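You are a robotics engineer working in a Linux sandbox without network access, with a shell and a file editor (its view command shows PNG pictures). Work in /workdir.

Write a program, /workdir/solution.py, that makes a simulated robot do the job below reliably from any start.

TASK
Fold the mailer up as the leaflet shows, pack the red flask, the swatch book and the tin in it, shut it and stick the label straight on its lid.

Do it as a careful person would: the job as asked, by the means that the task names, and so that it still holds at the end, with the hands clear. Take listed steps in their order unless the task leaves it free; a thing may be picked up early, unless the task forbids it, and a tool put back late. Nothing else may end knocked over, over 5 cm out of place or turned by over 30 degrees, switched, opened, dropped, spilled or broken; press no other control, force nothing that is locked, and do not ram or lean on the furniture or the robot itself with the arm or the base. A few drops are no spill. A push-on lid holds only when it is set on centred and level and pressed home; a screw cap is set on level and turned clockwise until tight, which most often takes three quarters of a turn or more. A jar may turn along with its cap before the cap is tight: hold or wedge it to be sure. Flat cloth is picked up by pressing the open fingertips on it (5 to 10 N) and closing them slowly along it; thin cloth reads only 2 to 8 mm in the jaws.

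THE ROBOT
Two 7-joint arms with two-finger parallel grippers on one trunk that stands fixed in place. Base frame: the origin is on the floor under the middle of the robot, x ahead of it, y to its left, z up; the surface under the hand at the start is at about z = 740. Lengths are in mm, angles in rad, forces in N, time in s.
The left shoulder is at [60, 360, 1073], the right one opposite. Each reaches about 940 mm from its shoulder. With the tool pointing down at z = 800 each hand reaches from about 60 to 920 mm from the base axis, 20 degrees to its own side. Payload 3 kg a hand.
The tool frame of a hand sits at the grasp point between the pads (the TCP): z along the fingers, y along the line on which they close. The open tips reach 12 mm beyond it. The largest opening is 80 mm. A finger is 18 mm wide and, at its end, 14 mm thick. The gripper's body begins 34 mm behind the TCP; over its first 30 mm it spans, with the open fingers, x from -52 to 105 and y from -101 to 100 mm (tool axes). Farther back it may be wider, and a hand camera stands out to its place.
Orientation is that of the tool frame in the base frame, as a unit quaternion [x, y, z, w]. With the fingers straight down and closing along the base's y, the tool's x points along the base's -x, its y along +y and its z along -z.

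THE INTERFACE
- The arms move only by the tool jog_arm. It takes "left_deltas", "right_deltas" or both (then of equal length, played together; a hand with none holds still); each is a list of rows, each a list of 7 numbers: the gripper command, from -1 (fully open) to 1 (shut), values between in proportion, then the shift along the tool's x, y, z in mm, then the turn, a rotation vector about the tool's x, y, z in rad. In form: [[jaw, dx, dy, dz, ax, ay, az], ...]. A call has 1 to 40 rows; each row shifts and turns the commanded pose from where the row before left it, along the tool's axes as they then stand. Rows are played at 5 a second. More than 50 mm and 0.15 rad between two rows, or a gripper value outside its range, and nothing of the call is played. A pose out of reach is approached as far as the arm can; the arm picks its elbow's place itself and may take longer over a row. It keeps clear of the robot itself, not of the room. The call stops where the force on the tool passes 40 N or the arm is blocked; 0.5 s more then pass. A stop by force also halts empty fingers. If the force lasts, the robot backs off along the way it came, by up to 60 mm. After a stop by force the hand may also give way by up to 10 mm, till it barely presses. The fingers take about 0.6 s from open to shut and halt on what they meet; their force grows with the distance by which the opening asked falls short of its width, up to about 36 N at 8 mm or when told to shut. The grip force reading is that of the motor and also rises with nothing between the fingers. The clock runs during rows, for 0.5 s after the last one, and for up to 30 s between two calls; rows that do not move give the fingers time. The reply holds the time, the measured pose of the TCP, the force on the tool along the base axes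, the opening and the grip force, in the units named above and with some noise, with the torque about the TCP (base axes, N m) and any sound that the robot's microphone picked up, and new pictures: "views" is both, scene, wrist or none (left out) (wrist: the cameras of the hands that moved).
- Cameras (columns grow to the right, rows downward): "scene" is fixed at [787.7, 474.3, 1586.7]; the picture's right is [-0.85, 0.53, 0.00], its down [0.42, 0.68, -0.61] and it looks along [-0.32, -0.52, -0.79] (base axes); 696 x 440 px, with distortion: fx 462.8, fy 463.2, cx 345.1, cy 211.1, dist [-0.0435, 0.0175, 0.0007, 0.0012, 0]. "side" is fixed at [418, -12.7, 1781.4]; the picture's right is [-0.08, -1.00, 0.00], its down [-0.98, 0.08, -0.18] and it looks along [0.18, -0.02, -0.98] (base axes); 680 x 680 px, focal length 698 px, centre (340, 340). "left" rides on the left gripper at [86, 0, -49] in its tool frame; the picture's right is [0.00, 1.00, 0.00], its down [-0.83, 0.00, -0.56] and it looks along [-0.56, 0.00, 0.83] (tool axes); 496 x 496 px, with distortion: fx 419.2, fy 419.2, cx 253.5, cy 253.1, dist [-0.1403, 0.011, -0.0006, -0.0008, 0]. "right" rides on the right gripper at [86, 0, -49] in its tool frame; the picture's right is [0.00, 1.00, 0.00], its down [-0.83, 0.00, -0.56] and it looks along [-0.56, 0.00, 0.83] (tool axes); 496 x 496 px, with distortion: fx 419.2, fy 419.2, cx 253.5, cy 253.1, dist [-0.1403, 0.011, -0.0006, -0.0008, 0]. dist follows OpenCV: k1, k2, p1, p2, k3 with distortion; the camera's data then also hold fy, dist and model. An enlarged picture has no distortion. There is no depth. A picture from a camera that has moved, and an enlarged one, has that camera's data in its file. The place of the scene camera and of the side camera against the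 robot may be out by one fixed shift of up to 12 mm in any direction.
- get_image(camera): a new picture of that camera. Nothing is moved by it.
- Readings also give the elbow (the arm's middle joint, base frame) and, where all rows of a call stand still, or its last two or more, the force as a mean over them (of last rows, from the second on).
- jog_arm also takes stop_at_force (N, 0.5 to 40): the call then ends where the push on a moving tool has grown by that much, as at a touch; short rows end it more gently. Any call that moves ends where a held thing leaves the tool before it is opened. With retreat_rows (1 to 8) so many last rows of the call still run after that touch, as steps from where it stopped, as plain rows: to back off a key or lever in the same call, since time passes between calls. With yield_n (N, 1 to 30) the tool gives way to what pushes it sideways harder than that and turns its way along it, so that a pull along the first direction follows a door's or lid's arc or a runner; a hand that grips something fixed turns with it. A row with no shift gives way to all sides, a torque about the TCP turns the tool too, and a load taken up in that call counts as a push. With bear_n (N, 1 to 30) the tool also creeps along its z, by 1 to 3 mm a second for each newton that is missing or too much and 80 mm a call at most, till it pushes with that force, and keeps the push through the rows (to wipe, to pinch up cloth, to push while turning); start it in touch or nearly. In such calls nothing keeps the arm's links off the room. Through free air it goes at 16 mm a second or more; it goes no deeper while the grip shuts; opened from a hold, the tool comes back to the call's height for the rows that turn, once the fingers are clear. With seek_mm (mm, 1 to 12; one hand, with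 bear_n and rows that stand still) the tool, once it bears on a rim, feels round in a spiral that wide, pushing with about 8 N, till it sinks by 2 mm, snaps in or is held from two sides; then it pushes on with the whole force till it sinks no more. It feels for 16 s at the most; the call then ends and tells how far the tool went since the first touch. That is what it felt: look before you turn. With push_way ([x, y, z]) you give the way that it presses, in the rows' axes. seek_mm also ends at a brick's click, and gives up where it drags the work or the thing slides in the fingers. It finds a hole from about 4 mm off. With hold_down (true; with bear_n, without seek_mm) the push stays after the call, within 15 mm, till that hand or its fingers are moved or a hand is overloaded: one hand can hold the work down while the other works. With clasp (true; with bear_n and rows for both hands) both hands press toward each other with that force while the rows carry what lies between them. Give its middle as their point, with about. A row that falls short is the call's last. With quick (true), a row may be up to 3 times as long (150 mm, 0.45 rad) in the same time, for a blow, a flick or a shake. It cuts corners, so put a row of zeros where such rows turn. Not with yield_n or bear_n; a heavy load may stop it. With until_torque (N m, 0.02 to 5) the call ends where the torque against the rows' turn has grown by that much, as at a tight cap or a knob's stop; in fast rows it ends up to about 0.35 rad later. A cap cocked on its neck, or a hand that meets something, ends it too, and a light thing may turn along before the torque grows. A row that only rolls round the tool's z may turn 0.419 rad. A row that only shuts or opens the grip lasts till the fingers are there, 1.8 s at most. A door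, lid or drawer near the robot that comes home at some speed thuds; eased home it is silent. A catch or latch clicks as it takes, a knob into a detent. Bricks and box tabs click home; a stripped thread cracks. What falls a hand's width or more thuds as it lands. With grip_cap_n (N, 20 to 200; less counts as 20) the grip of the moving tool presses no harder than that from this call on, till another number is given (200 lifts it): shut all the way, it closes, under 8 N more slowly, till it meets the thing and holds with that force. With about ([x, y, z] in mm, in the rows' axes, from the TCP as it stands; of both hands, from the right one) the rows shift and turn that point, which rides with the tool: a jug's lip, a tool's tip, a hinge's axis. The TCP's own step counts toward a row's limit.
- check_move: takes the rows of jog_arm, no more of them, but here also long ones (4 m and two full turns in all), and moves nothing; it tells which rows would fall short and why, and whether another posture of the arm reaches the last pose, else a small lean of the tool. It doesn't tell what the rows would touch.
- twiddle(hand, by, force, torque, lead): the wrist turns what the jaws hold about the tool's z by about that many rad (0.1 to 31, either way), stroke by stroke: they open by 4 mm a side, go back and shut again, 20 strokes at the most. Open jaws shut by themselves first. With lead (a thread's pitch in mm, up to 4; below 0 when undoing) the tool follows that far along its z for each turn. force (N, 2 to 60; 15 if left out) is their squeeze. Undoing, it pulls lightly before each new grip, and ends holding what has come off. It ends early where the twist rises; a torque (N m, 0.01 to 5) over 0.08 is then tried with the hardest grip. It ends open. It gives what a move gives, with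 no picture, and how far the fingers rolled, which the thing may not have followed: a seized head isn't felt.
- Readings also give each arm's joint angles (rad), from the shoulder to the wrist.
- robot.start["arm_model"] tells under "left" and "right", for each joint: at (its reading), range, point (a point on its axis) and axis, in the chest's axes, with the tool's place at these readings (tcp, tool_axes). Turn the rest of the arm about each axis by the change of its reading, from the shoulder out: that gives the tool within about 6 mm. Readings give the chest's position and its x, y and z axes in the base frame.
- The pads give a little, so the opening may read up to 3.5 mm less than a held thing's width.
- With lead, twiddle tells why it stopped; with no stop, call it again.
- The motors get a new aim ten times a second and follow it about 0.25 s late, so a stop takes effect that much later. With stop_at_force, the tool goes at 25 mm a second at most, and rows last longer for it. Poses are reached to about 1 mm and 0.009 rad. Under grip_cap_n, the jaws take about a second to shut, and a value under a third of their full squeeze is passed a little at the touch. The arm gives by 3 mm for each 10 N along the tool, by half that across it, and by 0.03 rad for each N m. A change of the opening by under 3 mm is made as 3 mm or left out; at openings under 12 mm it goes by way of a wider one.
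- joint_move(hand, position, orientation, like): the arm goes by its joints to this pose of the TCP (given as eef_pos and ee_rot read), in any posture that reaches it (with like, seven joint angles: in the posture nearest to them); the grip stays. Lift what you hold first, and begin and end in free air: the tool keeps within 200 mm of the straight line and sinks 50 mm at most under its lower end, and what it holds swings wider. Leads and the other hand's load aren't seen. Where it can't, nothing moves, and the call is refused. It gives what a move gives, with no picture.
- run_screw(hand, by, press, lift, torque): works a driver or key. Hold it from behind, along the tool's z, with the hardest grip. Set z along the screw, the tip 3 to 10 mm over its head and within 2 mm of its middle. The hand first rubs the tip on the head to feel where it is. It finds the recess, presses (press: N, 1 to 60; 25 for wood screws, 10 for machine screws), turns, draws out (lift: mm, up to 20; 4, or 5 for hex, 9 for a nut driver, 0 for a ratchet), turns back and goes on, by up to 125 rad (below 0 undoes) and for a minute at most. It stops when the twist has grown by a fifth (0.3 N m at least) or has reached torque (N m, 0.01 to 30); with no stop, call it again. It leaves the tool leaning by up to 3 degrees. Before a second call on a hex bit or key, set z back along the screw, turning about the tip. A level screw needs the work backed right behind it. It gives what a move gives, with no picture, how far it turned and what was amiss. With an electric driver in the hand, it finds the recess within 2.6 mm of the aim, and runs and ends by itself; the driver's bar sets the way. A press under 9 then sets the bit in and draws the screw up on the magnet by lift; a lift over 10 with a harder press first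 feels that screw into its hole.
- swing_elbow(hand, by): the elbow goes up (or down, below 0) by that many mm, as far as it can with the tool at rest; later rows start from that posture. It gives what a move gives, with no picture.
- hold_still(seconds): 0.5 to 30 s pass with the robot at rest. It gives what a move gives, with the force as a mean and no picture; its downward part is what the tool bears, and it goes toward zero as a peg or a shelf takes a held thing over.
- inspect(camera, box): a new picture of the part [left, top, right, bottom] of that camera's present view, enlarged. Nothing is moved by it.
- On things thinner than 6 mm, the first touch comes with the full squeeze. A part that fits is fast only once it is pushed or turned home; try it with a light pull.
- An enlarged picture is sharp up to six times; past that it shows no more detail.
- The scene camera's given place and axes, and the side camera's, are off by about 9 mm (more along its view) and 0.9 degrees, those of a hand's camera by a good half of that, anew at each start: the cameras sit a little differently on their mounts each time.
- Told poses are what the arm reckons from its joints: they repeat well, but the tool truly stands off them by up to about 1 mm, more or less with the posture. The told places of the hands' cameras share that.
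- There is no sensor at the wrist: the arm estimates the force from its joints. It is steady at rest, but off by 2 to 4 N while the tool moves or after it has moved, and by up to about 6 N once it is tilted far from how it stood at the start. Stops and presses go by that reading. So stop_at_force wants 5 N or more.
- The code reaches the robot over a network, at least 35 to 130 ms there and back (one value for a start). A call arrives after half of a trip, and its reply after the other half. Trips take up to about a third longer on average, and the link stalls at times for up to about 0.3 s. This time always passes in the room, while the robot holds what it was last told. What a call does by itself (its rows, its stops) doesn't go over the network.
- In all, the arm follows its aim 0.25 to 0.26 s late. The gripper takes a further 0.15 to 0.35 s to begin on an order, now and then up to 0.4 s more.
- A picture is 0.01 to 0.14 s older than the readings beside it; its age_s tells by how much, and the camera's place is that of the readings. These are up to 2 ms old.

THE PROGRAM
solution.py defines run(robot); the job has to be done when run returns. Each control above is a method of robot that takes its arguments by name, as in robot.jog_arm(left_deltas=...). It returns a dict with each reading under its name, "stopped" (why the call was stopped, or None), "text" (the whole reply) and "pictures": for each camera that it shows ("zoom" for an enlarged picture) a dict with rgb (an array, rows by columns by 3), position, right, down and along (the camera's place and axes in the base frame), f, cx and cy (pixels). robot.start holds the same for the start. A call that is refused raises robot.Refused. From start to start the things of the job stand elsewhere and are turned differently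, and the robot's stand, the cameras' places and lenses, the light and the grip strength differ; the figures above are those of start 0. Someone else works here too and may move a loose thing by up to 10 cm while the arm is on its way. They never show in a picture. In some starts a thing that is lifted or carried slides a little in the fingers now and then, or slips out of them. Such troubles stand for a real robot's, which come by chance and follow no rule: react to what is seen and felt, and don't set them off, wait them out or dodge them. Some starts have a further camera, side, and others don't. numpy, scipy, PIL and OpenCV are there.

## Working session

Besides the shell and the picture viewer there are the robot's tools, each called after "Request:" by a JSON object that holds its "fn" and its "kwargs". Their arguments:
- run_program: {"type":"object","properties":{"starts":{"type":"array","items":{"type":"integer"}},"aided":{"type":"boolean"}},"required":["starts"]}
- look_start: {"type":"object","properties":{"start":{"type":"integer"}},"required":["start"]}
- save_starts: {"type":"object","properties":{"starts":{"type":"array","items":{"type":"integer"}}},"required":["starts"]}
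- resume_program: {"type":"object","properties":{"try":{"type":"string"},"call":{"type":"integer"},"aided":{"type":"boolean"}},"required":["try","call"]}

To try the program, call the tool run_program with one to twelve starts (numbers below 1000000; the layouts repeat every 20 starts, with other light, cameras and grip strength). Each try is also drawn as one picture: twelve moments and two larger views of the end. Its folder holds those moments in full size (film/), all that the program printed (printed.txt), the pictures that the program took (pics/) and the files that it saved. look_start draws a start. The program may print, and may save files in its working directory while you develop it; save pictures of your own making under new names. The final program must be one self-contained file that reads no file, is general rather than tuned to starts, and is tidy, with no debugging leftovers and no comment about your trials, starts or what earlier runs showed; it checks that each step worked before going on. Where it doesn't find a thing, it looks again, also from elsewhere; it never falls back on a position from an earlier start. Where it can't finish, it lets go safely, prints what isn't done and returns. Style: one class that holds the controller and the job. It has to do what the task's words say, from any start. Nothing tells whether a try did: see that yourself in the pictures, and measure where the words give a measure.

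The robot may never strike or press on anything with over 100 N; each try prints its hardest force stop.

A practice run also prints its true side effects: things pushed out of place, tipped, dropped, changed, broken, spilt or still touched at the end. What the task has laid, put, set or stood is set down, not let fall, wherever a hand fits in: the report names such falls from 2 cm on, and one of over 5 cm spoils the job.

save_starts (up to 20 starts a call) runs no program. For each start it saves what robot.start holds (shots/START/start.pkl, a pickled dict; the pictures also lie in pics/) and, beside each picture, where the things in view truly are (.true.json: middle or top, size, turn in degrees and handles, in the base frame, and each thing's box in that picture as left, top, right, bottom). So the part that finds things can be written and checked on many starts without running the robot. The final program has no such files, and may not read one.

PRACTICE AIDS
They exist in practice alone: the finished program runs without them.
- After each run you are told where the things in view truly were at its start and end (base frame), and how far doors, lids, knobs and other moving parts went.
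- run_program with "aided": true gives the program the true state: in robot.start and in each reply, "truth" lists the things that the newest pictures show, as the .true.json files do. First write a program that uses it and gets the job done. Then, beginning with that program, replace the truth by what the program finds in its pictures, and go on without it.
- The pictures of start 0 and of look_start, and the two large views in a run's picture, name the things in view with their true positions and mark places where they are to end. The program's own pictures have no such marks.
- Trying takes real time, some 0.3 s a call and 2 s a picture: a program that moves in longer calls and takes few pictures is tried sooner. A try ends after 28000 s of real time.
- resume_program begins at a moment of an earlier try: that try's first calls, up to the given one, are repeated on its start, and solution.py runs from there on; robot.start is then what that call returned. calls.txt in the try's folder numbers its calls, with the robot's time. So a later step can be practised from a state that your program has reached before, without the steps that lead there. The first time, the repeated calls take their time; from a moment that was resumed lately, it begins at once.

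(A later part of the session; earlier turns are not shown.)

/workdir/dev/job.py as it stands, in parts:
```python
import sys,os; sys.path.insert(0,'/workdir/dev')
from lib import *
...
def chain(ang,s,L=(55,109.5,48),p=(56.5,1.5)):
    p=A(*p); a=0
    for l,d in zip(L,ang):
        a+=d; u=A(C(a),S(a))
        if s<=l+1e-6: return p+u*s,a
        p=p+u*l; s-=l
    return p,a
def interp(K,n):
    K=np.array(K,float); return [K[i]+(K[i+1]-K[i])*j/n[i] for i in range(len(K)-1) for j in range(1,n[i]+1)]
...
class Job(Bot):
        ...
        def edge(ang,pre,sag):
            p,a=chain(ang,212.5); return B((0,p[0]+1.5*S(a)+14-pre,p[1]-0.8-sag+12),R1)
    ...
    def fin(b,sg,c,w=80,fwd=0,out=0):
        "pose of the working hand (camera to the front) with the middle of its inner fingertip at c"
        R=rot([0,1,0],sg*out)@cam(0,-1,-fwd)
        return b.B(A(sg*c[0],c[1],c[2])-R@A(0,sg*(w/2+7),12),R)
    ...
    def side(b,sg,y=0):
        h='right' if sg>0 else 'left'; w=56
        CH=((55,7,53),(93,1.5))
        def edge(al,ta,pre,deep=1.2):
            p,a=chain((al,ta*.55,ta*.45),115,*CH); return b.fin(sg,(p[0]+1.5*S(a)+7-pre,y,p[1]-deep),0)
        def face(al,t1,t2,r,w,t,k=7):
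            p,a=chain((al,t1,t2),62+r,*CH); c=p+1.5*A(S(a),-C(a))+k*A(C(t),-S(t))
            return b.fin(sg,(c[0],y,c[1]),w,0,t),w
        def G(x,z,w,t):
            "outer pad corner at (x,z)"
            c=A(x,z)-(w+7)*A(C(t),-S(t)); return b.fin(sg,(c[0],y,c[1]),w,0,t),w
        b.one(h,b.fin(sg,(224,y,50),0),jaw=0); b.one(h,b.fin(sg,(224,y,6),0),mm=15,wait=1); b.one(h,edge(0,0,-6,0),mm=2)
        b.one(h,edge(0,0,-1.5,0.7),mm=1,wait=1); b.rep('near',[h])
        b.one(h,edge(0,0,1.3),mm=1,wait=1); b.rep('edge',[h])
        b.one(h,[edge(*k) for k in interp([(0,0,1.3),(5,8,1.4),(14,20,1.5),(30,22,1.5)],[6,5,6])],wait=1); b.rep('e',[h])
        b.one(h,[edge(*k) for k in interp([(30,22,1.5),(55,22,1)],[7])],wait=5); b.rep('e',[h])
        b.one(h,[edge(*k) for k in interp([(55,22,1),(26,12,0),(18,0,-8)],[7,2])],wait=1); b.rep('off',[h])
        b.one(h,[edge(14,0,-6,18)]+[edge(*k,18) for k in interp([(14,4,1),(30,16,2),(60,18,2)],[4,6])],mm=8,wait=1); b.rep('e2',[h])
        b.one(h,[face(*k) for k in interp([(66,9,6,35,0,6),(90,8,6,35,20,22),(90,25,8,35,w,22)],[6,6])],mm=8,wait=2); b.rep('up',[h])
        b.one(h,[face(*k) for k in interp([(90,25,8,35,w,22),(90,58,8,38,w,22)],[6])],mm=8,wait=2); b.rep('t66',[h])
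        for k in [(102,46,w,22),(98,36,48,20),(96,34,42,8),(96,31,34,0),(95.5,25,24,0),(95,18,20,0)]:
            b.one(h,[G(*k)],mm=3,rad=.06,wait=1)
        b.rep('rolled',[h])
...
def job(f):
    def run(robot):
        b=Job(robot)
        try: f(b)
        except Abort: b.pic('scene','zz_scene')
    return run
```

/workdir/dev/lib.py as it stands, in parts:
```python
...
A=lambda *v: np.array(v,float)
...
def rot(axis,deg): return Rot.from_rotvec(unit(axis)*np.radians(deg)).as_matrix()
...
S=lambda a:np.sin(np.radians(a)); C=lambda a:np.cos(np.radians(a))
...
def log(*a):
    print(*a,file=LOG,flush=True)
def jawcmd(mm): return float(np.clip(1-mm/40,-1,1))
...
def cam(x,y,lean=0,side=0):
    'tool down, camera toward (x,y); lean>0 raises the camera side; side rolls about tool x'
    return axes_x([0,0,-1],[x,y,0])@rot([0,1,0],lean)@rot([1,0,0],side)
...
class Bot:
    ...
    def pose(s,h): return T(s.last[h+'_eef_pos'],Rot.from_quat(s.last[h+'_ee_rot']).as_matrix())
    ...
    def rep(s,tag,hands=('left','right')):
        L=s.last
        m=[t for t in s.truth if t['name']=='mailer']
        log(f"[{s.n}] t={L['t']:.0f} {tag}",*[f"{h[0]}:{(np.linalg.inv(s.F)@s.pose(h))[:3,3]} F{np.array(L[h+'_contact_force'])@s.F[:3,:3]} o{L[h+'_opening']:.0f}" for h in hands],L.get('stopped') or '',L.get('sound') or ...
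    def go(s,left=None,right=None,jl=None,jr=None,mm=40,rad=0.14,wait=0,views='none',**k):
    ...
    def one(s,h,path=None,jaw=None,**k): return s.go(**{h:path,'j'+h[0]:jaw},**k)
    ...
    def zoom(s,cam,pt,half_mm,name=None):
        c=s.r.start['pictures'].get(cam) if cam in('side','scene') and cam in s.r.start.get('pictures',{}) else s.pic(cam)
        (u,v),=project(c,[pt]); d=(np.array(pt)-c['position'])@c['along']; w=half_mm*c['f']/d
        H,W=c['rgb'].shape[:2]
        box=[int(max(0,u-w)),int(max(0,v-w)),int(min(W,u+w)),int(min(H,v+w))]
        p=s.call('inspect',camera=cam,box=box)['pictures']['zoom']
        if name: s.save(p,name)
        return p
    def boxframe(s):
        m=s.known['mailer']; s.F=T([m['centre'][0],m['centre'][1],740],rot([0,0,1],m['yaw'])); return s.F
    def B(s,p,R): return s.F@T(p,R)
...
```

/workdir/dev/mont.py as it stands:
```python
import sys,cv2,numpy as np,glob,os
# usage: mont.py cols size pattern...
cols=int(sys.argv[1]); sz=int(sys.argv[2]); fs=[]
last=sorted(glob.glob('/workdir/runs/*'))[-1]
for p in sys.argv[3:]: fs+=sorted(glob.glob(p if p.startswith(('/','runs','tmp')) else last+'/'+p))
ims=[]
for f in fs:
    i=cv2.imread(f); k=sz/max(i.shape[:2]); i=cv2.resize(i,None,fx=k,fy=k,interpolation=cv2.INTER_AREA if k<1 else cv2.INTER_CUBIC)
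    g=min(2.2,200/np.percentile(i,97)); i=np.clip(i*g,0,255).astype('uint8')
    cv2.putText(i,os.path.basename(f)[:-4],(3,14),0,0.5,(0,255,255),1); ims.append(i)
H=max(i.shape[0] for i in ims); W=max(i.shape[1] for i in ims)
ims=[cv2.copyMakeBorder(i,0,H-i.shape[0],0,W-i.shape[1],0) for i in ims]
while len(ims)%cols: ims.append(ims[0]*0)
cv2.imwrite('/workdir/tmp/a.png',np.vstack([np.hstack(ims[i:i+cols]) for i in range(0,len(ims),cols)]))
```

Request:
{"fn": "run_program", "kwargs": {"starts": [13], "aided": true}}

```text
start 13: the program ran to its end; ended at 64 s after 30 calls; force stops 0; side effects: proof box is still touched; picture: runs/053_start13/film.png
truly, at the start (base frame, mm): mailer middle [552.0, 94.0, 742.0], turned -100.0 degrees; red flask middle [508.0, 267.0, 752.0], turned 2.0 degrees; mailer inside top [556.0, 94.0, 743.0], turned -100.0 degrees; swatch book middle [584.0, 389.0, 748.0], turned 172.0 degrees; tin middle [742.0, 284.0, 749.0], turned 12.0 degrees; label middle [555.0, -352.0, 815.0], turned -113.0 degrees; mailer right inner wall middle [522.0, -85.0, 741.0], turned to 0.0 degrees (shut 90.0, open 0.0); mailer right wall top middle [527.0, -55.0, 741.0], turned to 0.0 degrees (shut 90.0, open 0.0); mailer right outer wall middle [532.0, -25.0, 741.0], turned to 0.0 degrees (shut 90.0, open 0.0); mailer right front ear middle [452.0, -5.0, 742.0], turned to -0.0 degrees (shut 90.0, open 0.0); mailer right back ear middle [615.0, -33.0, 741.0], turned to 0.0 degrees (shut 90.0, open 0.0); mailer front wall middle [470.0, 108.0, 742.0], turned to 0.0 degrees (shut 90.0, open 0.0); mailer left front ear middle [490.0, 221.0, 741.0], turned to -0.0 degrees (shut 90.0, open 0.0); mailer back wall middle [635.0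, 80.0, 742.0], turned to -0.0 degrees (shut 90.0, open 0.0); mailer right lid wing middle [701.0, -34.0, 741.0], turned to 0.0 degrees (shut 90.0, open 0.0); mailer left inner wall middle [582.0, 274.0, 741.0], turned to 0.0 degrees (shut 90.0, open 0.0)
truly, at the end (base frame, mm): mailer middle [553.0, 94.0, 741.0], turned -100.0 degrees; red flask middle [510.0, 267.0, 752.0], turned 2.0 degrees; mailer inside top [557.0, 93.0, 743.0], turned -100.0 degrees; swatch book middle [584.0, 389.0, 748.0], turned 172.0 degrees; tin middle [742.0, 284.0, 749.0], turned 12.0 degrees; label middle [555.0, -352.0, 815.0], turned -113.0 degrees; mailer left outer wall middle [574.0, 213.0, 741.0], turned to 0.0 degrees (shut 90.0, open 0.0); mailer right outer wall middle [533.0, -25.0, 741.0], turned to -0.0 degrees (shut 90.0, open 0.0); mailer right wall top middle [528.0, -56.0, 742.0], turned to -0.0 degrees (shut 90.0, open 0.0); mailer left wall top middle [579.0, 244.0, 741.0], turned to -0.0 degrees (shut 90.0, open 0.0); mailer front wall middle [471.0, 108.0, 742.0], turned to 0.0 degrees (shut 90.0, open 0.0); mailer back wall middle [636.0, 80.0, 741.0], turned to 0.0 degrees (shut 90.0, open 0.0); mailer left front ear middle [491.0, 221.0, 742.0], turned to 0.0 degrees (shut 90.0, open 0.0); mailer left back ear middle [654.0, 193.0, 742.0], turned to 0.0 degrees (shut 90.0, open 0.0); mailer right front ear middle [453.0, -5.0, 742.0], turned to -0.0 degrees (shut 90.0, open 0.0); mailer right back ear middle [616.0, -33.0, 742.0], turned to -0.0 degrees (shut 90.0, open 0.0)
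truly, parts that move: mailer right inner wall turns from 90 (shut) to 0 (open) degrees: 0 at the start, 0 to 0 on the way, -0 at the end; mailer right wall top turns from 90 (shut) to 0 (open) degrees: 0 at the start, 0 to 0 on the way, -0 at the end; mailer right outer wall turns from 90 (shut) to 0 (open) degrees: 0 at the start, 0 to 0 on the way, -0 at the end; mailer right front ear turns from 90 (shut) to 0 (open) degrees: -0 at the start, -0 to -0 on the way, -0 at the end; mailer right back ear turns from 90 (shut) to 0 (open) degrees: 0 at the start, 0 to 0 on the way, -0 at the end; mailer front wall turns from 90 (shut) to 0 (open) degrees: 0 at the start, 0 to 0.1 on the way, 0 at the end; mailer left front ear turns from 90 (shut) to 0 (open) degrees: -0 at the start, -0 to -0 on the way, 0 at the end; mailer back wall turns from 90 (shut) to 0 (open) degrees: -0 at the start, -0 to -0 on the way, 0 at the end
```

```bash
cd /workdir; dev/L 250
```

```text
/workdir/runs/053_start13
[3] t=8 hold l:[-54.9  -0.   17.1] F[ 0.9 -4.7 18.2] o0 r:[270.9  -0.1 163. ] F[ 0.9 -1.   0.1] o80   |  ([552.0, 94.0, 741.0], -100.0, 0)
[7] t=14 near r:[223.2   0.1  14. ] F[ 2.5 -0.5 -1. ] o0   |  ([553.0, 94.0, 741.0], -100.0, 0)
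[8] t=15 edge r:[221.4   0.4  13.2] F[ 2.7 -0.4 -1.3] o0   |  ([553.0, 94.0, 741.0], -100.0, 0)
[9] t=19 e r:[192.5   0.   87. ] F[ 0.7  1.3 -1.2] o0   |  ([553.0, 94.0, 741.0], -100.0, 0)
[10] t=22 e r:[154.    0.  115.6] F[ 0.9  0.8 -0.3] o0   |  ([553.0, 94.0, 741.0], -100.0, 0)
[11] t=25 off r:[225.5  -0.3  48.6] F[0.6 0.4 0.2] o0   |  ([553.0, 94.0, 741.0], -100.0, 0)
[12] t=30 e2 r:[147.2  -0.3 102.3] F[ 2.3  1.5 -1.6] o0   |  ([553.0, 94.0, 741.0], -100.0, 0)
[13] t=34 up r:[116.    0.   89.3] F[1.6 1.4 0.4] o56   |  ([553.0, 94.0, 741.0], -100.0, 0)
[14] t=36 t66 r:[97.1 -0.7 73.6] F[1.3 2.2 0.1] o56   |  ([553.0, 94.0, 741.0], -100.0, 0)
[20] t=46 rolled r:[84.9 -0.3 30.9] F[-0.4  0.2  0.2] o21   |  ([553.0, 94.0, 741.0], -100.0, 0)
[21] t=49 pinch l:[-54.7   0.9  16.9] F[ 1.1 -1.7 17. ] o0 r:[89.6 -0.2 32.1] F[-0.6  0.6 -0.8] o0   |  ([553.0, 94.0, 741.0], -100.0, 0)
[22] t=51 14 l:[-54.7   0.9  16.9] F[ 1.2 -1.6 17.1] o0 r:[89.1  0.1 32.3] F[ 0.3  0.1 -1.5] o14   |  ([553.0, 94.0, 741.0], -100.0, 0)
[23] t=52 z25 r:[89.5 -0.5 26.6] F[-2.5 -0.4  0.3] o14   |  ([553.0, 94.0, 741.0], -100.0, 0)
[24] t=54 z22 r:[89.7  0.3 23. ] F[-0.6  1.6  0.1] o14   |  ([553.0, 94.0, 741.0], -100.0, 0)
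[25] t=55 z19 r:[89.8 -0.2 20.5] F[0.1 1.3 0. ] o14   |  ([553.0, 94.0, 741.0], -100.0, 0)
[26] t=57 z16 r:[89.5 -0.1 17.4] F[0.1 0.7 0.1] o14   |  ([553.0, 94.0, 741.0], -100.0, 0)
[27] t=59 pinch l:[-54.7   1.1  17. ] F[ 1.2 -1.4 17.1] o0 r:[89.7 -0.5 16.8] F[0.6 1.5 0.1] o0   |  ([553.0, 94.0, 741.0], -100.0, 0)
[29] t=63 open l:[-54.7   1.1  16.9] F[ 1.5 -1.8 19.6] o0 r:[90.  -0.5 31. ] F[ 0.3 -0.5 -1.4] o30   |  ([553.0, 94.0, 741.0], -100.0, 0)
  ?? off right 26.5 ['right hand out of reach, approached as far as the arm can: row 5 (row 5: the arm would meet the other arm; short by 8.0 mm and 0.0 rad)', "right joints allow a turn about the tool's z of: [1.571, 0.0]"]
[30] t=64 up l:[-54.7   1.2  16.9] F[ 1.4 -2.  19.8] o0 r:[89.8 -0.3 73.5] F[-0.8  2.1 -3.6] o30   |  ([553.0, 94.0, 741.0], -100.0, 0)
```

```bash
cd /workdir; python3 - <<'E'
s=open('dev/job.py').read()
old=s[s.index("        def edge(al,ta,pre,deep=1.2)"):s.index("        def face(al,t1,t2")]
new='''        def edge(al,ta,pre,deep=1.2):
            p,a=chain((al,ta*.55,ta*.45),115,*CH); return b.fin(sg,(p[0]+1.5*S(a)+7-pre+dx,y,p[1]-deep),we,0,-2)
        we=32; dx=0
'''
s=s.replace(old,new)
old=s[s.index("        b.one(h,b.fin(sg,(224,y,50),0),jaw=0)"):s.index("        b.one(h,[edge(*k) for k in interp([(0,0,1.3)")]
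new='''        b.one(h,edge(0,0,3,-50),jaw=16); b.one(h,edge(0,0,3,-3),mm=15,wait=1); b.one(h,edge(0,0,3,2.5),mm=1,wait=1); b.rep('table',[h])
        b.one(h,[(b.cmd[h],16),(b.cmd[h],20),(b.cmd[h],24),(b.cmd[h],28),(b.cmd[h],we)],wait=4); b.rep('edge')
        dx=sg*(np.linalg.inv(b.F)@b.pose(h))[0,3]-sg*(np.linalg.inv(b.F)@edge(0,0,0))[0,3]; log('dx',dx)
'''
s=s.replace(old,new)
open('dev/job.py','w').write(s)
E
```

```text
(no output)
```

Request:
{"fn": "run_program", "kwargs": {"starts": [13], "aided": true}}

```text
start 13: the program ran to its end; ended at 66 s after 29 calls; force stops 0; side effects: proof box is still touched; picture: runs/054_start13/film.png
truly, at the start (base frame, mm): mailer middle [552.0, 94.0, 742.0], turned -100.0 degrees; red flask middle [508.0, 267.0, 752.0], turned 2.0 degrees; mailer inside top [556.0, 94.0, 743.0], turned -100.0 degrees; swatch book middle [584.0, 389.0, 748.0], turned 172.0 degrees; tin middle [742.0, 284.0, 749.0], turned 12.0 degrees; label middle [555.0, -352.0, 815.0], turned -113.0 degrees; mailer right inner wall middle [522.0, -85.0, 741.0], turned to 0.0 degrees (shut 90.0, open 0.0); mailer right wall top middle [527.0, -55.0, 741.0], turned to 0.0 degrees (shut 90.0, open 0.0); mailer right outer wall middle [532.0, -25.0, 741.0], turned to 0.0 degrees (shut 90.0, open 0.0); mailer right front ear middle [452.0, -5.0, 742.0], turned to -0.0 degrees (shut 90.0, open 0.0); mailer right back ear middle [615.0, -33.0, 741.0], turned to 0.0 degrees (shut 90.0, open 0.0); mailer front wall middle [470.0, 108.0, 742.0], turned to 0.0 degrees (shut 90.0, open 0.0); mailer left front ear middle [490.0, 221.0, 741.0], turned to -0.0 degrees (shut 90.0, open 0.0); mailer back wall middle [635.0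, 80.0, 742.0], turned to -0.0 degrees (shut 90.0, open 0.0); mailer right lid wing middle [701.0, -34.0, 741.0], turned to 0.0 degrees (shut 90.0, open 0.0); mailer left inner wall middle [582.0, 274.0, 741.0], turned to 0.0 degrees (shut 90.0, open 0.0)
truly, at the end (base frame, mm): mailer middle [554.0, 94.0, 741.0], turned -100.0 degrees; red flask middle [510.0, 267.0, 752.0], turned 2.0 degrees; mailer inside top [558.0, 93.0, 743.0], turned -100.0 degrees; swatch book middle [584.0, 389.0, 748.0], turned 172.0 degrees; tin middle [742.0, 284.0, 749.0], turned 12.0 degrees; label middle [555.0, -352.0, 815.0], turned -113.0 degrees; mailer left outer wall middle [574.0, 213.0, 741.0], turned to 0.0 degrees (shut 90.0, open 0.0); mailer right outer wall middle [533.0, -25.0, 744.0], turned to 5.0 degrees (shut 90.0, open 0.0); mailer right wall top middle [528.0, -55.0, 747.0], turned to -1.3 degrees (shut 90.0, open 0.0); mailer left wall top middle [579.0, 244.0, 741.0], turned to -0.0 degrees (shut 90.0, open 0.0); mailer front wall middle [471.0, 108.0, 742.0], turned to 0.1 degrees (shut 90.0, open 0.0); mailer back wall middle [637.0, 80.0, 741.0], turned to 0.0 degrees (shut 90.0, open 0.0); mailer left front ear middle [491.0, 221.0, 742.0], turned to 0.0 degrees (shut 90.0, open 0.0); mailer left back ear middle [654.0, 193.0, 742.0], turned to 0.0 degrees (shut 90.0, open 0.0); mailer right front ear middle [453.0, -5.0, 742.0], turned to -0.0 degrees (shut 90.0, open 0.0); mailer right inner wall middle [523.0, -85.0, 748.0], turned to -0.9 degrees (shut 90.0, open 0.0)
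truly, parts that move: mailer right inner wall turns from 90 (shut) to 0 (open) degrees: 0 at the start, -1 to 0 on the way, -0.9 at the end; mailer right wall top turns from 90 (shut) to 0 (open) degrees: 0 at the start, -1.4 to 0 on the way, -1.3 at the end; mailer right outer wall turns from 90 (shut) to 0 (open) degrees: 0 at the start, 0 to 5 on the way, 5 at the end; mailer right front ear turns from 90 (shut) to 0 (open) degrees: -0 at the start, -0 to -0 on the way, -0 at the end; mailer right back ear turns from 90 (shut) to 0 (open) degrees: 0 at the start, 0 to 0 on the way, -0 at the end; mailer front wall turns from 90 (shut) to 0 (open) degrees: 0 at the start, 0 to 0.1 on the way, 0.1 at the end; mailer left front ear turns from 90 (shut) to 0 (open) degrees: -0 at the start, -0 to -0 on the way, 0 at the end; mailer back wall turns from 90 (shut) to 0 (open) degrees: -0 at the start, -0 to -0 on the way, 0 at the end
```

```bash
cd /workdir; dev/L 250
```

```text
/workdir/runs/054_start13
[3] t=8 hold l:[-54.9  -0.1  16.9] F[ 1.9 -4.1 17.8] o0 r:[271.2  -0.4 162.6] F[-0.6  0.6 -1.4] o80   |  ([552.0, 94.0, 741.0], -100.0, 0)
[6] t=13 table r:[234.5  -0.2  13.1] F[1.  0.4 0.6] o16   |  ([553.0, 94.0, 741.0], -100.0, 0)
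[7] t=15 edge l:[-55.2   0.3  16.8] F[ 2.5 -3.6 19.8] o0 r:[237.4   0.   13.4] F[ 5.5 -1.5  3.6] o31   |  ([553.0, 94.0, 741.0], -99.0, 0)
dx -0.16483748687741695
[8] t=19 e r:[207.7  -0.6  88.1] F[ 1.   1.9 -1.6] o32   | riw=-1 row=5 rwt=-1 ([553.0, 94.0, 741.0], -100.0, 0)
[9] t=22 e r:[169.6  -0.2 116.9] F[ 1.6  1.4 -1.1] o32   | riw=-1 row=5 rwt=-1 ([553.0, 94.0, 741.0], -100.0, 0)
[10] t=25 off r:[240.4   0.2  49.3] F[-1.  -0.4 -0.4] o32   | riw=-1 row=5 rwt=-1 ([553.0, 94.0, 741.0], -100.0, 0)
[11] t=31 e2 r:[163.   -0.3 103.1] F[-0.1  0.1 -1.6] o32   | riw=-1 row=5 rwt=-1 ([553.0, 94.0, 741.0], -100.0, 0)
[12] t=35 up r:[116.2  -0.2  89. ] F[0.7 1.4 1.5] o56   | riw=-1 row=5 rwt=-1 ([553.0, 94.0, 741.0], -100.0, 0)
[13] t=37 t66 r:[97.  -0.1 73. ] F[1.9 2.1 1.4] o56   | riw=-1 row=5 rwt=-1 ([553.0, 94.0, 741.0], -100.0, 0)
[19] t=47 rolled r:[85.  -0.5 31.6] F[ 1.3 -0.3  0.5] o21   | riw=-1 row=5 rwt=-1 ([554.0, 94.0, 741.0], -100.0, 0)
[20] t=50 pinch l:[-55.2   1.2  16.9] F[ 3.  -1.8 19.3] o0 r:[90.  -0.3 32.3] F[-0.7  0.8 -0.9] o0   | riw=-1 row=5 rwt=-1 ([554.0, 94.0, 741.0], -100.0, 0)
[21] t=52 14 l:[-55.2   1.2  16.9] F[ 2.9 -1.8 19.3] o0 r:[89.4  0.1 32.6] F[ 1.3 -0.2 -0.5] o14   | riw=-1 row=5 rwt=-1 ([554.0, 94.0, 741.0], -100.0, 0)
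[22] t=54 z25 r:[89.5 -0.3 27.1] F[-0.3  1.1  0.1] o14   | riw=-1 row=5 rwt=-1 ([554.0, 94.0, 741.0], -100.0, 0)
[23] t=55 z22 r:[89.1 -0.2 24. ] F[ 0.5  1.5 -0.6] o14   | riw=-1 row=5 rwt=-1 ([554.0, 94.0, 741.0], -100.0, 0)
[24] t=56 z19 r:[89.4 -0.6 20.9] F[-1.   2.8  0.8] o14   | riw=-1 row=5 rwt=-1 ([554.0, 94.0, 741.0], -100.0, 0)
[25] t=58 z16 r:[89.2 -0.2 17.9] F[-0.8  2.2  0.4] o14   | row=5 rwt=-1 ([554.0, 94.0, 741.0], -100.0, 0)
[26] t=60 pinch l:[-55.2   1.3  16.9] F[ 3.  -1.5 19.3] o0 r:[90.   0.1 17.4] F[-0.8  2.   0.4] o0   | row=5 rwt=-1 ([554.0, 94.0, 741.0], -100.0, 0)
[28] t=64 open l:[-55.2   1.3  16.9] F[ 3.  -1.4 19.3] o0 r:[89.8 -0.5 31.4] F[-1.2  0.9 -2.7] o30   | row=5 rwt=-1 ([554.0, 94.0, 741.0], -100.0, 0)
  ?? off right 27.2 ['right hand out of reach, approached as far as the arm can: row 5 (row 5: the arm would meet the other arm; short by 9.0 mm and 0.0 rad)', "right joints allow a turn about the tool's z of: [1.571, 0.0]"]
[29] t=66 up l:[-55.2   1.4  16.9] F[ 3.1 -1.6 19.9] o0 r:[90.1 -0.4 72.8] F[ 0.3  1.7 -2.2] o30   | row=5 rwt=-1 ([554.0, 94.0, 741.0], -100.0, 0)
```

```bash
cd /workdir; python3 - <<'E'
s=open('dev/job.py').read()
s=s.replace("b.one(h,edge(0,0,3,2.5),mm=1,wait=1)","b.one(h,edge(0,0,4.5,3.5),mm=1,wait=1)")
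s=s.replace("interp([(0,0,1.3),(5,8,1.4),(14,20,1.5),(30,22,1.5)],[6,5,6])","interp([(0,0,2.5,3),(5,8,2.5,2),(14,20,2.5,2),(30,22,2.5,2)],[6,5,6])")
s=s.replace("interp([(30,22,1.5),(55,22,1)],[7])","interp([(30,22,2.5),(55,22,2.5)],[7])")
open('dev/job.py','w').write(s)
E
```

```text
(no output)
```

Request:
{"fn": "run_program", "kwargs": {"starts": [13], "aided": true}}

```text
start 13: the program ran to its end; ended at 47 s after 20 calls; force stops 0; side effects: proof box is still touched; proof box right side is still touched; picture: runs/055_start13/film.png
truly, at the start (base frame, mm): mailer middle [552.0, 94.0, 742.0], turned -100.0 degrees; red flask middle [508.0, 267.0, 752.0], turned 2.0 degrees; mailer inside top [556.0, 94.0, 743.0], turned -100.0 degrees; swatch book middle [584.0, 389.0, 748.0], turned 172.0 degrees; tin middle [742.0, 284.0, 749.0], turned 12.0 degrees; label middle [555.0, -352.0, 815.0], turned -113.0 degrees; mailer right inner wall middle [522.0, -85.0, 741.0], turned to 0.0 degrees (shut 90.0, open 0.0); mailer right wall top middle [527.0, -55.0, 741.0], turned to 0.0 degrees (shut 90.0, open 0.0); mailer right outer wall middle [532.0, -25.0, 741.0], turned to 0.0 degrees (shut 90.0, open 0.0); mailer right front ear middle [452.0, -5.0, 742.0], turned to -0.0 degrees (shut 90.0, open 0.0); mailer right back ear middle [615.0, -33.0, 741.0], turned to 0.0 degrees (shut 90.0, open 0.0); mailer front wall middle [470.0, 108.0, 742.0], turned to 0.0 degrees (shut 90.0, open 0.0); mailer left front ear middle [490.0, 221.0, 741.0], turned to -0.0 degrees (shut 90.0, open 0.0); mailer back wall middle [635.0, 80.0, 742.0], turned to -0.0 degrees (shut 90.0, open 0.0); mailer right lid wing middle [701.0, -34.0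, 741.0], turned to 0.0 degrees (shut 90.0, open 0.0); mailer left inner wall middle [582.0, 274.0, 741.0], turned to 0.0 degrees (shut 90.0, open 0.0)
truly, at the end (base frame, mm): mailer middle [554.0, 95.0, 741.0], turned -100.0 degrees; red flask middle [510.0, 267.0, 752.0], turned 2.0 degrees; mailer inside top [558.0, 94.0, 743.0], turned -100.0 degrees; swatch book middle [584.0, 389.0, 748.0], turned 172.0 degrees; tin middle [742.0, 284.0, 749.0], turned 12.0 degrees; label middle [555.0, -352.0, 815.0], turned -113.0 degrees; mailer right outer wall middle [542.0, 24.0, 759.0], turned to 141.3 degrees (shut 90.0, open 0.0); mailer right wall top middle [546.0, 48.0, 778.0], turned to 1.4 degrees (shut 90.0, open 0.0); mailer right inner wall middle [550.0, 72.0, 796.0], turned to 1.3 degrees (shut 90.0, open 0.0); mailer left outer wall middle [574.0, 214.0, 741.0], turned to 0.0 degrees (shut 90.0, open 0.0); mailer right front ear middle [453.0, -5.0, 741.0], turned to 0.0 degrees (shut 90.0, open 0.0); mailer right back ear middle [616.0, -32.0, 741.0], turned to 0.0 degrees (shut 90.0, open 0.0); mailer left wall top middle [579.0, 244.0, 741.0], turned to -0.0 degrees (shut 90.0, open 0.0); mailer front wall middle [471.0, 109.0, 741.0], turned to 0.0 degrees (shut 90.0, open 0.0); mailer back wall middle [637.0, 81.0, 741.0], turned to 0.0 degrees (shut 90.0, open 0.0); mailer left front ear middle [491.0, 222.0, 741.0], turned to -0.0 degrees (shut 90.0, open 0.0)
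truly, parts that move: mailer right inner wall turns from 90 (shut) to 0 (open) degrees: 0 at the start, 0 to 12.4 on the way, 1.3 at the end; mailer right wall top turns from 90 (shut) to 0 (open) degrees: 0 at the start, 0 to 13.5 on the way, 1.4 at the end; mailer right outer wall turns from 90 (shut) to 0 (open) degrees: 0 at the start, 0 to 142.3 on the way, 141.3 at the end; mailer right front ear turns from 90 (shut) to 0 (open) degrees: -0 at the start, -0 to -0 on the way, 0 at the end; mailer right back ear turns from 90 (shut) to 0 (open) degrees: 0 at the start, 0 to 0 on the way, 0 at the end; mailer front wall turns from 90 (shut) to 0 (open) degrees: 0 at the start, 0 to 0.1 on the way, 0 at the end; mailer left front ear turns from 90 (shut) to 0 (open) degrees: -0 at the start, -0 to -0 on the way, -0 at the end; mailer back wall turns from 90 (shut) to 0 (open) degrees: -0 at the start, -0 to -0 on the way, 0 at the end
```

```bash
cd /workdir; dev/L 250
```

```text
/workdir/runs/055_start13
[3] t=8 hold l:[-54.9  -0.   17.1] F[ 0.9 -4.7 18.2] o0 r:[270.9  -0.1 163. ] F[ 0.9 -1.   0.1] o80   |  ([552.0, 94.0, 741.0], -100.0, 0)
[6] t=13 table r:[233.7  -0.2  13. ] F[ 3.  -1.9  5.3] o16   |  ([553.0, 94.0, 741.0], -100.0, 0)
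[7] t=16 edge l:[-55.    0.4  17.1] F[ 0.7 -3.3 17.5] o0 r:[237.   -0.1  13.4] F[ 8.4 -0.2  7.5] o30   |  ([553.0, 94.0, 741.0], -100.0, 0)
dx -0.5413957703156314
[8] t=20 e r:[207.3  -0.1  87.2] F[ 4.7  0.2 -0.9] o32   | riw=12 row=28 rwt=14 ([553.0, 95.0, 741.0], -100.0, 0)
[9] t=23 e r:[168.5  -0.3 117.4] F[ 3.4 -0.   0.3] o32   | riw=11 row=56 rwt=12 ([553.0, 95.0, 741.0], -100.0, 0)
[10] t=25 off r:[240.4   0.1  49.4] F[ 0.6  1.4 -1. ] o32   | riw=1 row=26 rwt=1 ([553.0, 95.0, 741.0], -100.0, 0)
[11] t=31 e2 r:[163.1  -0.1 103.8] F[ 1.8 -1.3 -1.2] o32   | riw=8 row=62 rwt=8 ([553.0, 95.0, 741.0], -100.0, 0)
[12] t=35 up r:[116.3  -0.   89.6] F[0.6 1.7 0.5] o56   | riw=4 row=100 rwt=4 ([554.0, 95.0, 741.0], -100.0, 0)
[13] t=37 t66 r:[97.3  0.2 73.8] F[2.3 0.9 1.8] o56   | riw=3 row=116 rwt=4 ([554.0, 95.0, 741.0], -100.0, 0)
  ?? off right 11.8 ["right joints allow a turn about the tool's z of: [1.571, -5.061]"]
[19] t=47 ABORT l:[-55.4   1.4  17. ] F[ 0.2 -1.1 16.6] o0 r:[82.   1.2 41.4] F[-0.8 -2.2 17.4] o19   | riw=1 row=141 rwt=1 ([554.0, 95.0, 741.0], -100.0, 0)
```

```bash
cd /workdir; python3 - <<'E'
import json,glob,numpy as np
acc={}
for s in range(20):
    k={}
    for f in glob.glob(f'shots/{s}/pics/*.true.json'):
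        d=json.load(open(f)); d=d if isinstance(d,list) else d.get('things',d)
        k.update({t['name']:t for t in d})
    m=k['mailer']; a=np.radians(m['yaw']); R=np.array([[np.cos(a),-np.sin(a)],[np.sin(a),np.cos(a)]])
    for n,t in k.items():
        if n.startswith('mailer') and 'leaf' not in n:
            if s==0: print(t)
            acc.setdefault(n,[]).append(R.T@(np.array(t['centre'][:2])-m['centre'][:2]) if 'centre' in t else np.zeros(2))
for n,v in acc.items(): print(n,np.round(np.mean(v,0),2),np.round(np.std(v,0),2),len(v))
E
```

```text
{'name': 'mailer', 'centre': [556.0, -63.0, 742.0], 'size': [186.0, 113.0, 3.0], 'yaw': -123.0, 'tilt': 0, 'foot_top_z': [740.0, 743.0], 'box': [-17, 148, 78, 278]}
{'name': 'mailer inside', 'top': [560.0, -66.0, 743.0], 'size': [142.0, 86.0], 'yaw': -123.0}
{'name': 'mailer right back ear', 'centre': [564.0, -205.0, 742.0], 'handles': [[550.0, -219.0, 742.0]], 'moves': 'turns', 'axis': [-0.84, 0.54, 0.0], 'pivot': [579.0, -185.0, 742.0], 'now': -0.0, 'shut_open': [90.0, 0.0]}
{'name': 'mailer right wall top', 'centre': [474.0, -191.0, 742.0], 'moves': 'turns', 'axis': [-0.84, 0.54, 0.0], 'pivot': [476.0, -188.0, 742.0], 'now': -0.0, 'shut_open': [90.0, 0.0]}
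{'name': 'mailer right inner wall', 'centre': [458.0, -217.0, 742.0], 'handles': [[447.0, -233.0, 742.0]], 'moves': 'turns', 'axis': [-0.84, 0.54, 0.0], 'pivot': [472.0, -194.0, 742.0], 'now': 0.0, 'shut_open': [90.0, 0.0]}
{'name': 'mailer right outer wall', 'centre': [491.0, -165.0, 742.0], 'moves': 'turns', 'axis': [-0.84, 0.54, 0.0], 'pivot': [506.0, -142.0, 742.0], 'now': 0.0, 'shut_open': [90.0, 0.0]}
{'name': 'mailer right lid wing', 'centre': [642.0, -240.0, 742.0], 'handles': [[642.0, -261.0, 741.0]], 'moves': 'turns', 'axis': [-0.84, 0.54, 0.0], 'pivot': [651.0, -221.0, 742.0], 'now': 0.0, 'shut_open': [90.0, 0.0]}
{'name': 'mailer left front ear', 'centre': [549.0, 78.0, 742.0], 'handles': [[563.0, 92.0, 742.0]], 'moves': 'turns', 'axis': [0.84, -0.54, 0.0], 'pivot': [534.0, 58.0, 742.0], 'now': -0.0, 'shut_open': [90.0, 0.0], 'box': [74, 148, 139, 217]}
{'name': 'mailer right front ear', 'centre': [425.0, -115.0, 742.0], 'handles': [[417.0, -134.0, 742.0]], 'moves': 'turns', 'axis': [-0.84, 0.54, 0.0], 'pivot': [436.0, -93.0, 742.0], 'now': -0.0, 'shut_open': [90.0, 0.0]}
{'name': 'mailer back wall', 'centre': [627.0, -109.0, 742.0], 'moves': 'turns', 'axis': [-0.54, -0.84, 0.0], 'pivot': [604.0, -94.0, 742.0], 'now': -0.1, 'shut_open': [90.0, 0.0], 'box': [-17, 249, 41, 309]}
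{'name': 'mailer lid', 'centre': [696.0, -153.0, 742.0], 'moves': 'turns', 'axis': [-0.54, -0.84, 0.0], 'pivot': [650.0, -124.0, 742.0], 'now': 0.0, 'shut_open': [90.0, 0.0], 'box': [-17, 288, 24, 360]}
mailer [0. 0.] [0. 0.] 20
mailer inside [0. 0.] [0. 0.] 20
mailer right back ear [114.78  82.69] [0.55 0.67] 18
mailer right wall top [ 1.5197e+02 -1.0000e-02] [0.35 0.92] 14
mailer right inner wall [182.07   0.29] [0.48 0.95] 12
mailer right outer wall [120.88   0.2 ] [0.31 0.71] 13
mailer right lid wing [101.96 167.68] [0.98 0.65] 18
mailer left front ear [-114.78  -82.42] [0.44 0.74] 7
mailer right front ear [114.72 -82.54] [0.41 0.72] 8
mailer back wall [-0.  84.3] [0.45 0.34] 15
mailer lid [8.0000e-02 1.6649e+02] [0.87 0.39] 16
mailer left lid wing [-102.19  167.63] [0.86 0.69] 9
mailer tuck flap [1.5000e-01 2.4509e+02] [1.28 0.48] 15
mailer left inner wall [-182.18    0.34] [0.43 1.15] 10
mailer left back ear [-115.02   82.97] [0.43 0.61] 5
mailer left wall top [-1.5206e+02  9.0000e-02] [0.41 0.91] 6
mailer left outer wall [-120.79    0.35] [0.42 0.69] 5
mailer front wall [  0.13 -83.78] [0.33 0.47] 5
```

```bash
cd /workdir; python3 - <<'E'
import json,glob,numpy as np
np.set_printoptions(precision=2,suppress=True)
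acc={}
for s in range(20):
    k={}
    for f in glob.glob(f'shots/{s}/pics/*.true.json'):
        d=json.load(open(f)); d=d if isinstance(d,list) else d.get('things',d)
        k.update({t['name']:t for t in d})
    m=k['mailer']; a=np.radians(m['yaw']); R=np.array([[np.cos(a),-np.sin(a)],[np.sin(a),np.cos(a)]])
    for n,t in k.items():
        if 'pivot' in t:
            sg=np.array([-1 if 'left' in n else 1,1]); n=n.replace('left ','').replace('right ','')
            f=lambda p:sg*(R.T@(np.array(p[:2])-m['centre'][:2]))
            acc.setdefault(n,[]).append(np.r_[f(t['pivot']),f(t['centre']),f(t['handles'][0]) if 'handles' in t else [0,0]])
for n,v in acc.items(): print(n,np.mean(v,0),len(v))
E
cat runs/04[0-6]*/log.txt | grep "riw=\(9\|1[01]\)" | cut -c1-220 | head -30
```

```text
mailer back ear [ 89.88  84.84 114.83  82.75 134.36  78.9 ] 23
mailer wall top [148.3    0.05 152.     0.02   0.     0.  ] 20
mailer inner wall [155.19   0.21 182.12   0.31 201.52   0.39] 22
mailer outer wall [ 93.28   0.15 120.85   0.24   0.     0.  ] 18
mailer lid wing [ 82.01 164.85 102.04 167.66 119.97 179.55] 27
mailer front ear [ 90.05 -84.72 114.75 -82.48 134.52 -78.87] 15
mailer back wall [-0.12 56.46 -0.   84.3   0.    0.  ] 15
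mailer lid [  0.02 111.45   0.08 166.49   0.     0.  ] 16
mailer tuck flap [  0.14 221.08   0.15 245.09  -0.05 261.15] 15
mailer front wall [  0.02 -56.5    0.13 -83.78   0.     0.  ] 5
[0] t=192 start l:[-58.  -56.   29.5] F[-0.7 -0.5 14.2] o3 r:[83.8 -1.1 37.8] F[-0.1 -1.4  4.6] o24   | bw=81 fw=90 rbe=90 rfe=90 riw=90 row=89 rwt=66 ([541.0, 72.0, 741.0], -90.0, 0)
[1] t=193 18 l:[-56.2 -55.9  29.7] F[ 3.5  0.8 13.1] o3 r:[94.2 -1.5 33.6] F[-5.  -2.7  1.2] o19   | bw=81 fw=90 rbe=90 rfe=90 riw=107 row=90 rwt=67 ([541.0, 69.0, 741.0], -90.0, 0)
[2] t=196 z18 l:[-56.3 -56.   29.6] F[ 3.   0.4 12.8] o3 r:[90.3  0.8 29.3] F[ 1.1 -1.1 -0.2] o18   | bw=82 fw=89 rbe=89 rfe=90 riw=105 row=89 rwt=65 ([541.0, 69.0, 742.0], -90.0, 0)
[3] t=198 z15 l:[-56.3 -56.   29.6] F[ 2.8  0.3 13.1] o3 r:[89.9  0.5 27. ] F[-0.5 -0.7  1.7] o18   | bw=82 fw=89 rbe=89 rfe=90 riw=105 row=89 rwt=65 ([541.0, 69.0, 742.0], -90.0, 0)
[4] t=200 z13 l:[-56.4 -56.   29.6] F[ 2.6  0.4 13.1] o3 r:[89.9  0.5 26.7] F[-1.5 -0.3  4.2] o18   | bw=82 fw=89 rbe=89 rfe=90 riw=105 row=89 rwt=65 ([541.0, 69.0, 741.0], -90.0, 0)
[5] t=202 z11 l:[-56.4 -56.1  29.6] F[ 2.9  0.7 12.7] o3 r:[89.7  0.8 26.2] F[-0.3 -2.4  8.3] o18   | bw=82 fw=89 rbe=89 rfe=90 riw=101 row=89 rwt=69 ([541.0, 69.0, 741.0], -90.0, 0)
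[6] t=204 z9 l:[-56.4 -56.1  29.6] F[ 2.3  0.9 12.5] o3 r:[89.3  1.  25.5] F[ 0.4 -3.6 11.9] o18   | bw=82 fw=89 rbe=89 rfe=89 riw=96 row=89 rwt=74 ([541.0, 69.0, 741.0], -90.0, 0)
[7] t=205 z7 l:[-56.5 -56.1  29.6] F[ 2.2  1.  13. ] o3 r:[89.2  1.1 25.2] F[ 1.7 -5.6 15. ] o18   | bw=83 fw=89 rbe=89 rfe=89 riw=94 row=89 rwt=76 ([541.0, 70.0, 741.0], -90.0, 0)
[8] t=207 z5 l:[-56.5 -56.1  29.6] F[ 2.5  1.3 12.4] o3 r:[89.1  1.2 25.2] F[ 1.1 -5.4 19. ] o18   | bw=83 fw=89 rbe=89 rfe=89 riw=94 row=89 rwt=76 ([541.0, 70.0, 741.0], -90.0, 0)
[9] t=209 z3 l:[-56.5 -56.1  29.6] F[ 2.6  1.3 12.1] o3 r:[89.   1.3 25.2] F[ 2.  -6.9 23.4] o18   | bw=83 fw=89 rbe=89 rfe=89 riw=94 row=89 rwt=76 ([541.0, 70.0, 741.0], -90.0, 0)
[11] t=213 pinch l:[-56.6 -56.1  29.6] F[ 2.8  2.6 10.3] o3 r:[89.   1.5 25.1] F[ 2.5 -6.3 29.1] o17   | bw=83 fw=89 rbe=89 rfe=89 riw=94 row=89 rwt=76 ([541.0, 70.0, 741.0], -90.0, 0)
[12] t=214 pinch5 l:[-58.2 -55.5  29.6] F[-3.6  0.3  1.3] o3 r:[90.4  3.2 26.1] F[4.6 0.2 3.1] o9   | bw=83 fw=89 rbe=90 rfe=90 riw=112 row=90 rwt=68 ([542.0, 72.0, 742.0], -89.0, 0)
[13] t=216 open l:[-58.  -55.7  29.6] F[-2.7  0.   3.4] o3 r:[88.7  2.6 25.8] F[ 2.8 -0.1  4. ] o40   | bw=83 fw=89 rbe=90 rfe=90 riw=90 row=90 rwt=69 ([542.0, 72.0, 741.0], -89.0, 0)
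```

```bash
cd /workdir; cat > solution.py <<'E'
import sys,os; sys.path.insert(0,'/workdir/dev')
from job import *
@job
def run(b):
    b.boxframe(); B=b.B; b.jaw['right']=jawcmd(20)
    b.strict=False
    R=cam(0,-1); V='both'
    def z(n): b.zoom('left',B((86,-30,4),np.eye(3))[:3,3],22,n); b.zoom('left',B((86,30,4),np.eye(3))[:3,3],22,n+'b')
    def P(a,dz=0,x=88.5):
        Q=rot([0,1,0],-a)@R
        return B(A(x,-6,60-dz)+Q@A(0,0,34),Q)
    b.go(right=[(P(0,-4),0)],mm=2,wait=5,views=V); b.rep('pinch',['right']); z('a0')
    b.go(right=[(P(0,-4),14)],mm=2,wait=5)
    b.go(right=[P(0,5)],mm=2,wait=2,views=V); b.rep('press',['right']); z('a1')
    for a in (1,2,3,4,5,6,7,8):
        b.go(right=[P(a,5)],rad=.004,wait=1,views=V); b.rep(f'tilt {a}',['right'])
        if a in(4,8): z(f'a{a}')
E
```

```text
(no output)
```

Request:
{"fn": "resume_program", "kwargs": {"try": "047_start18", "call": 112, "aided": true}}

```text
start 18: the program ran to its end; ended at 324 s after 27 calls; force stops 0; side effects: proof box left front ear is still touched; proof box left back ear is still touched; proof box right inner is still touched; proof box right roll is still touched; picture: runs/056_start18/film.png
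truly, at the start (base frame, mm): mailer middle [542.0, 18.0, 742.0], turned -149.0 degrees; red flask middle [513.0, 276.0, 749.0], turned 25.0 degrees; mailer inside top [544.0, 15.0, 743.0], turned -149.0 degrees; swatch book middle [590.0, 340.0, 748.0], turned 2.0 degrees; tin middle [415.0, 385.0, 749.0], turned -53.0 degrees; label middle [451.0, -357.0, 815.0], turned -65.0 degrees; mailer tuck flap middle [667.0, -192.0, 741.0], turned to 0.0 degrees (shut 90.0, open 0.0); mailer lid middle [627.0, -125.0, 742.0], turned to 0.0 degrees (shut 90.0, open 0.0); mailer left lid wing middle [715.0, -74.0, 742.0], turned to 0.0 degrees (shut 90.0, open 0.0); mailer right lid wing middle [540.0, -178.0, 742.0], turned to -0.0 degrees (shut 90.0, open 0.0); mailer back wall middle [585.0, -54.0, 742.0], turned to -0.1 degrees (shut 90.0, open 0.0); mailer left front ear middle [598.0, 148.0, 742.0], turned to -0.0 degrees (shut 90.0, open 0.0); label feeder middle [491.0, -338.0, 777.0], turned -65.0 degrees; mailer left back ear middle [683.0, 6.0, 742.0], turned to -0.0 degrees (shut 90.0, open 0.0); mailer right back ear middle [486.0, -112.0, 742.0], turned to -0.0 degrees (shut 90.0, open 0.0); mailer leaflet middle [882.0, 18.0, 873.0], turned -90.0 degrees
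truly, at the end (base frame, mm): mailer middle [542.0, 73.0, 741.0], turned -90.0 degrees; red flask middle [467.0, 297.0, 749.0], turned -10.0 degrees; mailer inside top [546.0, 73.0, 743.0], turned -90.0 degrees; label middle [451.0, -357.0, 815.0], turned -65.0 degrees; mailer right outer wall middle [542.0, -21.0, 769.0], turned to 89.8 degrees (shut 90.0, open 0.0); mailer right inner wall middle [542.0, -13.0, 772.0], turned to 107.5 degrees (shut 90.0, open 0.0); mailer right front ear middle [511.0, -18.0, 767.0], turned to 89.5 degrees (shut 90.0, open 0.0); mailer right wall top middle [542.0, -18.0, 798.0], turned to 69.8 degrees (shut 90.0, open 0.0); mailer right back ear middle [573.0, -18.0, 767.0], turned to 89.5 degrees (shut 90.0, open 0.0); mailer left front ear middle [511.0, 163.0, 767.0], turned to 87.9 degrees (shut 90.0, open 0.0); mailer left back ear middle [574.0, 167.0, 767.0], turned to 80.3 degrees (shut 90.0, open 0.0); mailer left outer wall middle [542.0, 194.0, 742.0], turned to 0.2 degrees (shut 90.0, open 0.0); mailer left lid wing middle [608.0, 175.0, 852.0], turned to -0.0 degrees (shut 90.0, open 0.0); mailer front wall middle [487.0, 72.0, 769.0], turned to 91.6 degrees (shut 90.0, open 0.0); mailer left inner wall middle [542.0, 255.0, 742.0], turned to -0.0 degrees (shut 90.0, open 0.0); mailer back wall middle [598.0, 73.0, 769.0], turned to 91.6 degrees (shut 90.0, open 0.0)
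truly, parts that move: mailer tuck flap turns from 90 (shut) to 0 (open) degrees: 0 at the start, 0 to 0 on the way, 0 at the end; mailer lid turns from 90 (shut) to 0 (open) degrees: 0 at the start, 0 to 0 on the way, 0 at the end; mailer left lid wing turns from 90 (shut) to 0 (open) degrees: 0 at the start, 0 to 0 on the way, -0 at the end; mailer right lid wing turns from 90 (shut) to 0 (open) degrees: -0 at the start, -0.3 to -0 on the way, -0.3 at the end; mailer back wall turns from 90 (shut) to 0 (open) degrees: -0.1 at the start, -0.1 to 91.6 on the way, 91.6 at the end; mailer left front ear turns from 90 (shut) to 0 (open) degrees: -0 at the start, -0 to 88 on the way, 87.9 at the end; mailer left back ear turns from 90 (shut) to 0 (open) degrees: -0 at the start, -0 to 80.5 on the way, 80.3 at the end; mailer right back ear turns from 90 (shut) to 0 (open) degrees: -0 at the start, -0 to 89.6 on the way, 89.5 at the end
```

```bash
cd /workdir; dev/L 250;  python3 dev/mont.py 4 400 "runs/056_start18/a*.png"
```

```text
/workdir/runs/056_start18
[1] t=304 pinch r:[88.2 -5.8 30.4] F[-0.  -1.3 -1.2] o9   | bw=92 fw=92 lbe=80 lfe=88 rfe=90 riw=111 row=90 rwt=69 ([542.0, 73.0, 742.0], -90.0, 0)
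[7] t=308 press r:[87.9 -5.4 25.7] F[ 1.8 -4.3 12.7] o14   | bw=92 fw=92 lbe=80 lfe=88 rbe=90 rfe=90 riw=107 row=90 rwt=70 ([542.0, 73.0, 741.0], -90.0, 0)
[12] t=311 tilt 1 r:[88.2 -5.3 25.8] F[ 1.1 -2.5 11.2] o15   | bw=92 fw=92 lbe=80 lfe=88 rbe=90 rfe=90 riw=107 row=90 rwt=70 ([542.0, 73.0, 741.0], -90.0, 0)
[13] t=312 tilt 2 r:[88.2 -5.3 25.8] F[ 1.5 -2.2 11.7] o15   | bw=92 fw=92 lbe=80 lfe=88 rbe=90 rfe=90 riw=107 row=90 rwt=70 ([542.0, 73.0, 741.0], -90.0, 0)
[14] t=314 tilt 3 r:[88.2 -5.3 25.9] F[ 0.3 -0.8 10.5] o15   | bw=92 fw=92 lbe=80 lfe=88 rbe=90 rfe=90 riw=107 row=90 rwt=70 ([542.0, 73.0, 741.0], -90.0, 0)
[15] t=316 tilt 4 r:[88.1 -5.2 25.9] F[-0.4 -2.9 11.3] o15   | bw=92 fw=92 lbe=80 lfe=88 rbe=90 rfe=90 riw=107 row=90 rwt=70 ([542.0, 73.0, 741.0], -90.0, 0)
[20] t=318 tilt 5 r:[88.2 -5.1 25.9] F[-2.8 -1.7 10. ] o15   | bw=92 fw=92 lbe=80 lfe=88 rbe=90 rfe=90 riw=107 row=90 rwt=70 ([542.0, 73.0, 741.0], -90.0, 0)
[21] t=320 tilt 6 r:[88.1 -5.1 25.8] F[-4.4 -1.  10. ] o15   | bw=92 fw=92 lbe=80 lfe=88 rbe=90 rfe=90 riw=107 row=90 rwt=70 ([542.0, 73.0, 741.0], -90.0, 0)
[22] t=322 tilt 7 r:[88.2 -5.2 25.9] F[-5.8  0.9  9.3] o15   | bw=92 fw=92 lbe=80 lfe=88 rbe=90 rfe=90 riw=107 row=90 rwt=70 ([542.0, 73.0, 741.0], -90.0, 0)
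[23] t=324 tilt 8 r:[88.2 -5.1 25.9] F[-5.9 -1.3  9.4] o15   | bw=92 fw=92 lbe=80 lfe=88 rbe=90 rfe=90 riw=108 row=90 rwt=70 ([542.0, 73.0, 741.0], -90.0, 0)
```

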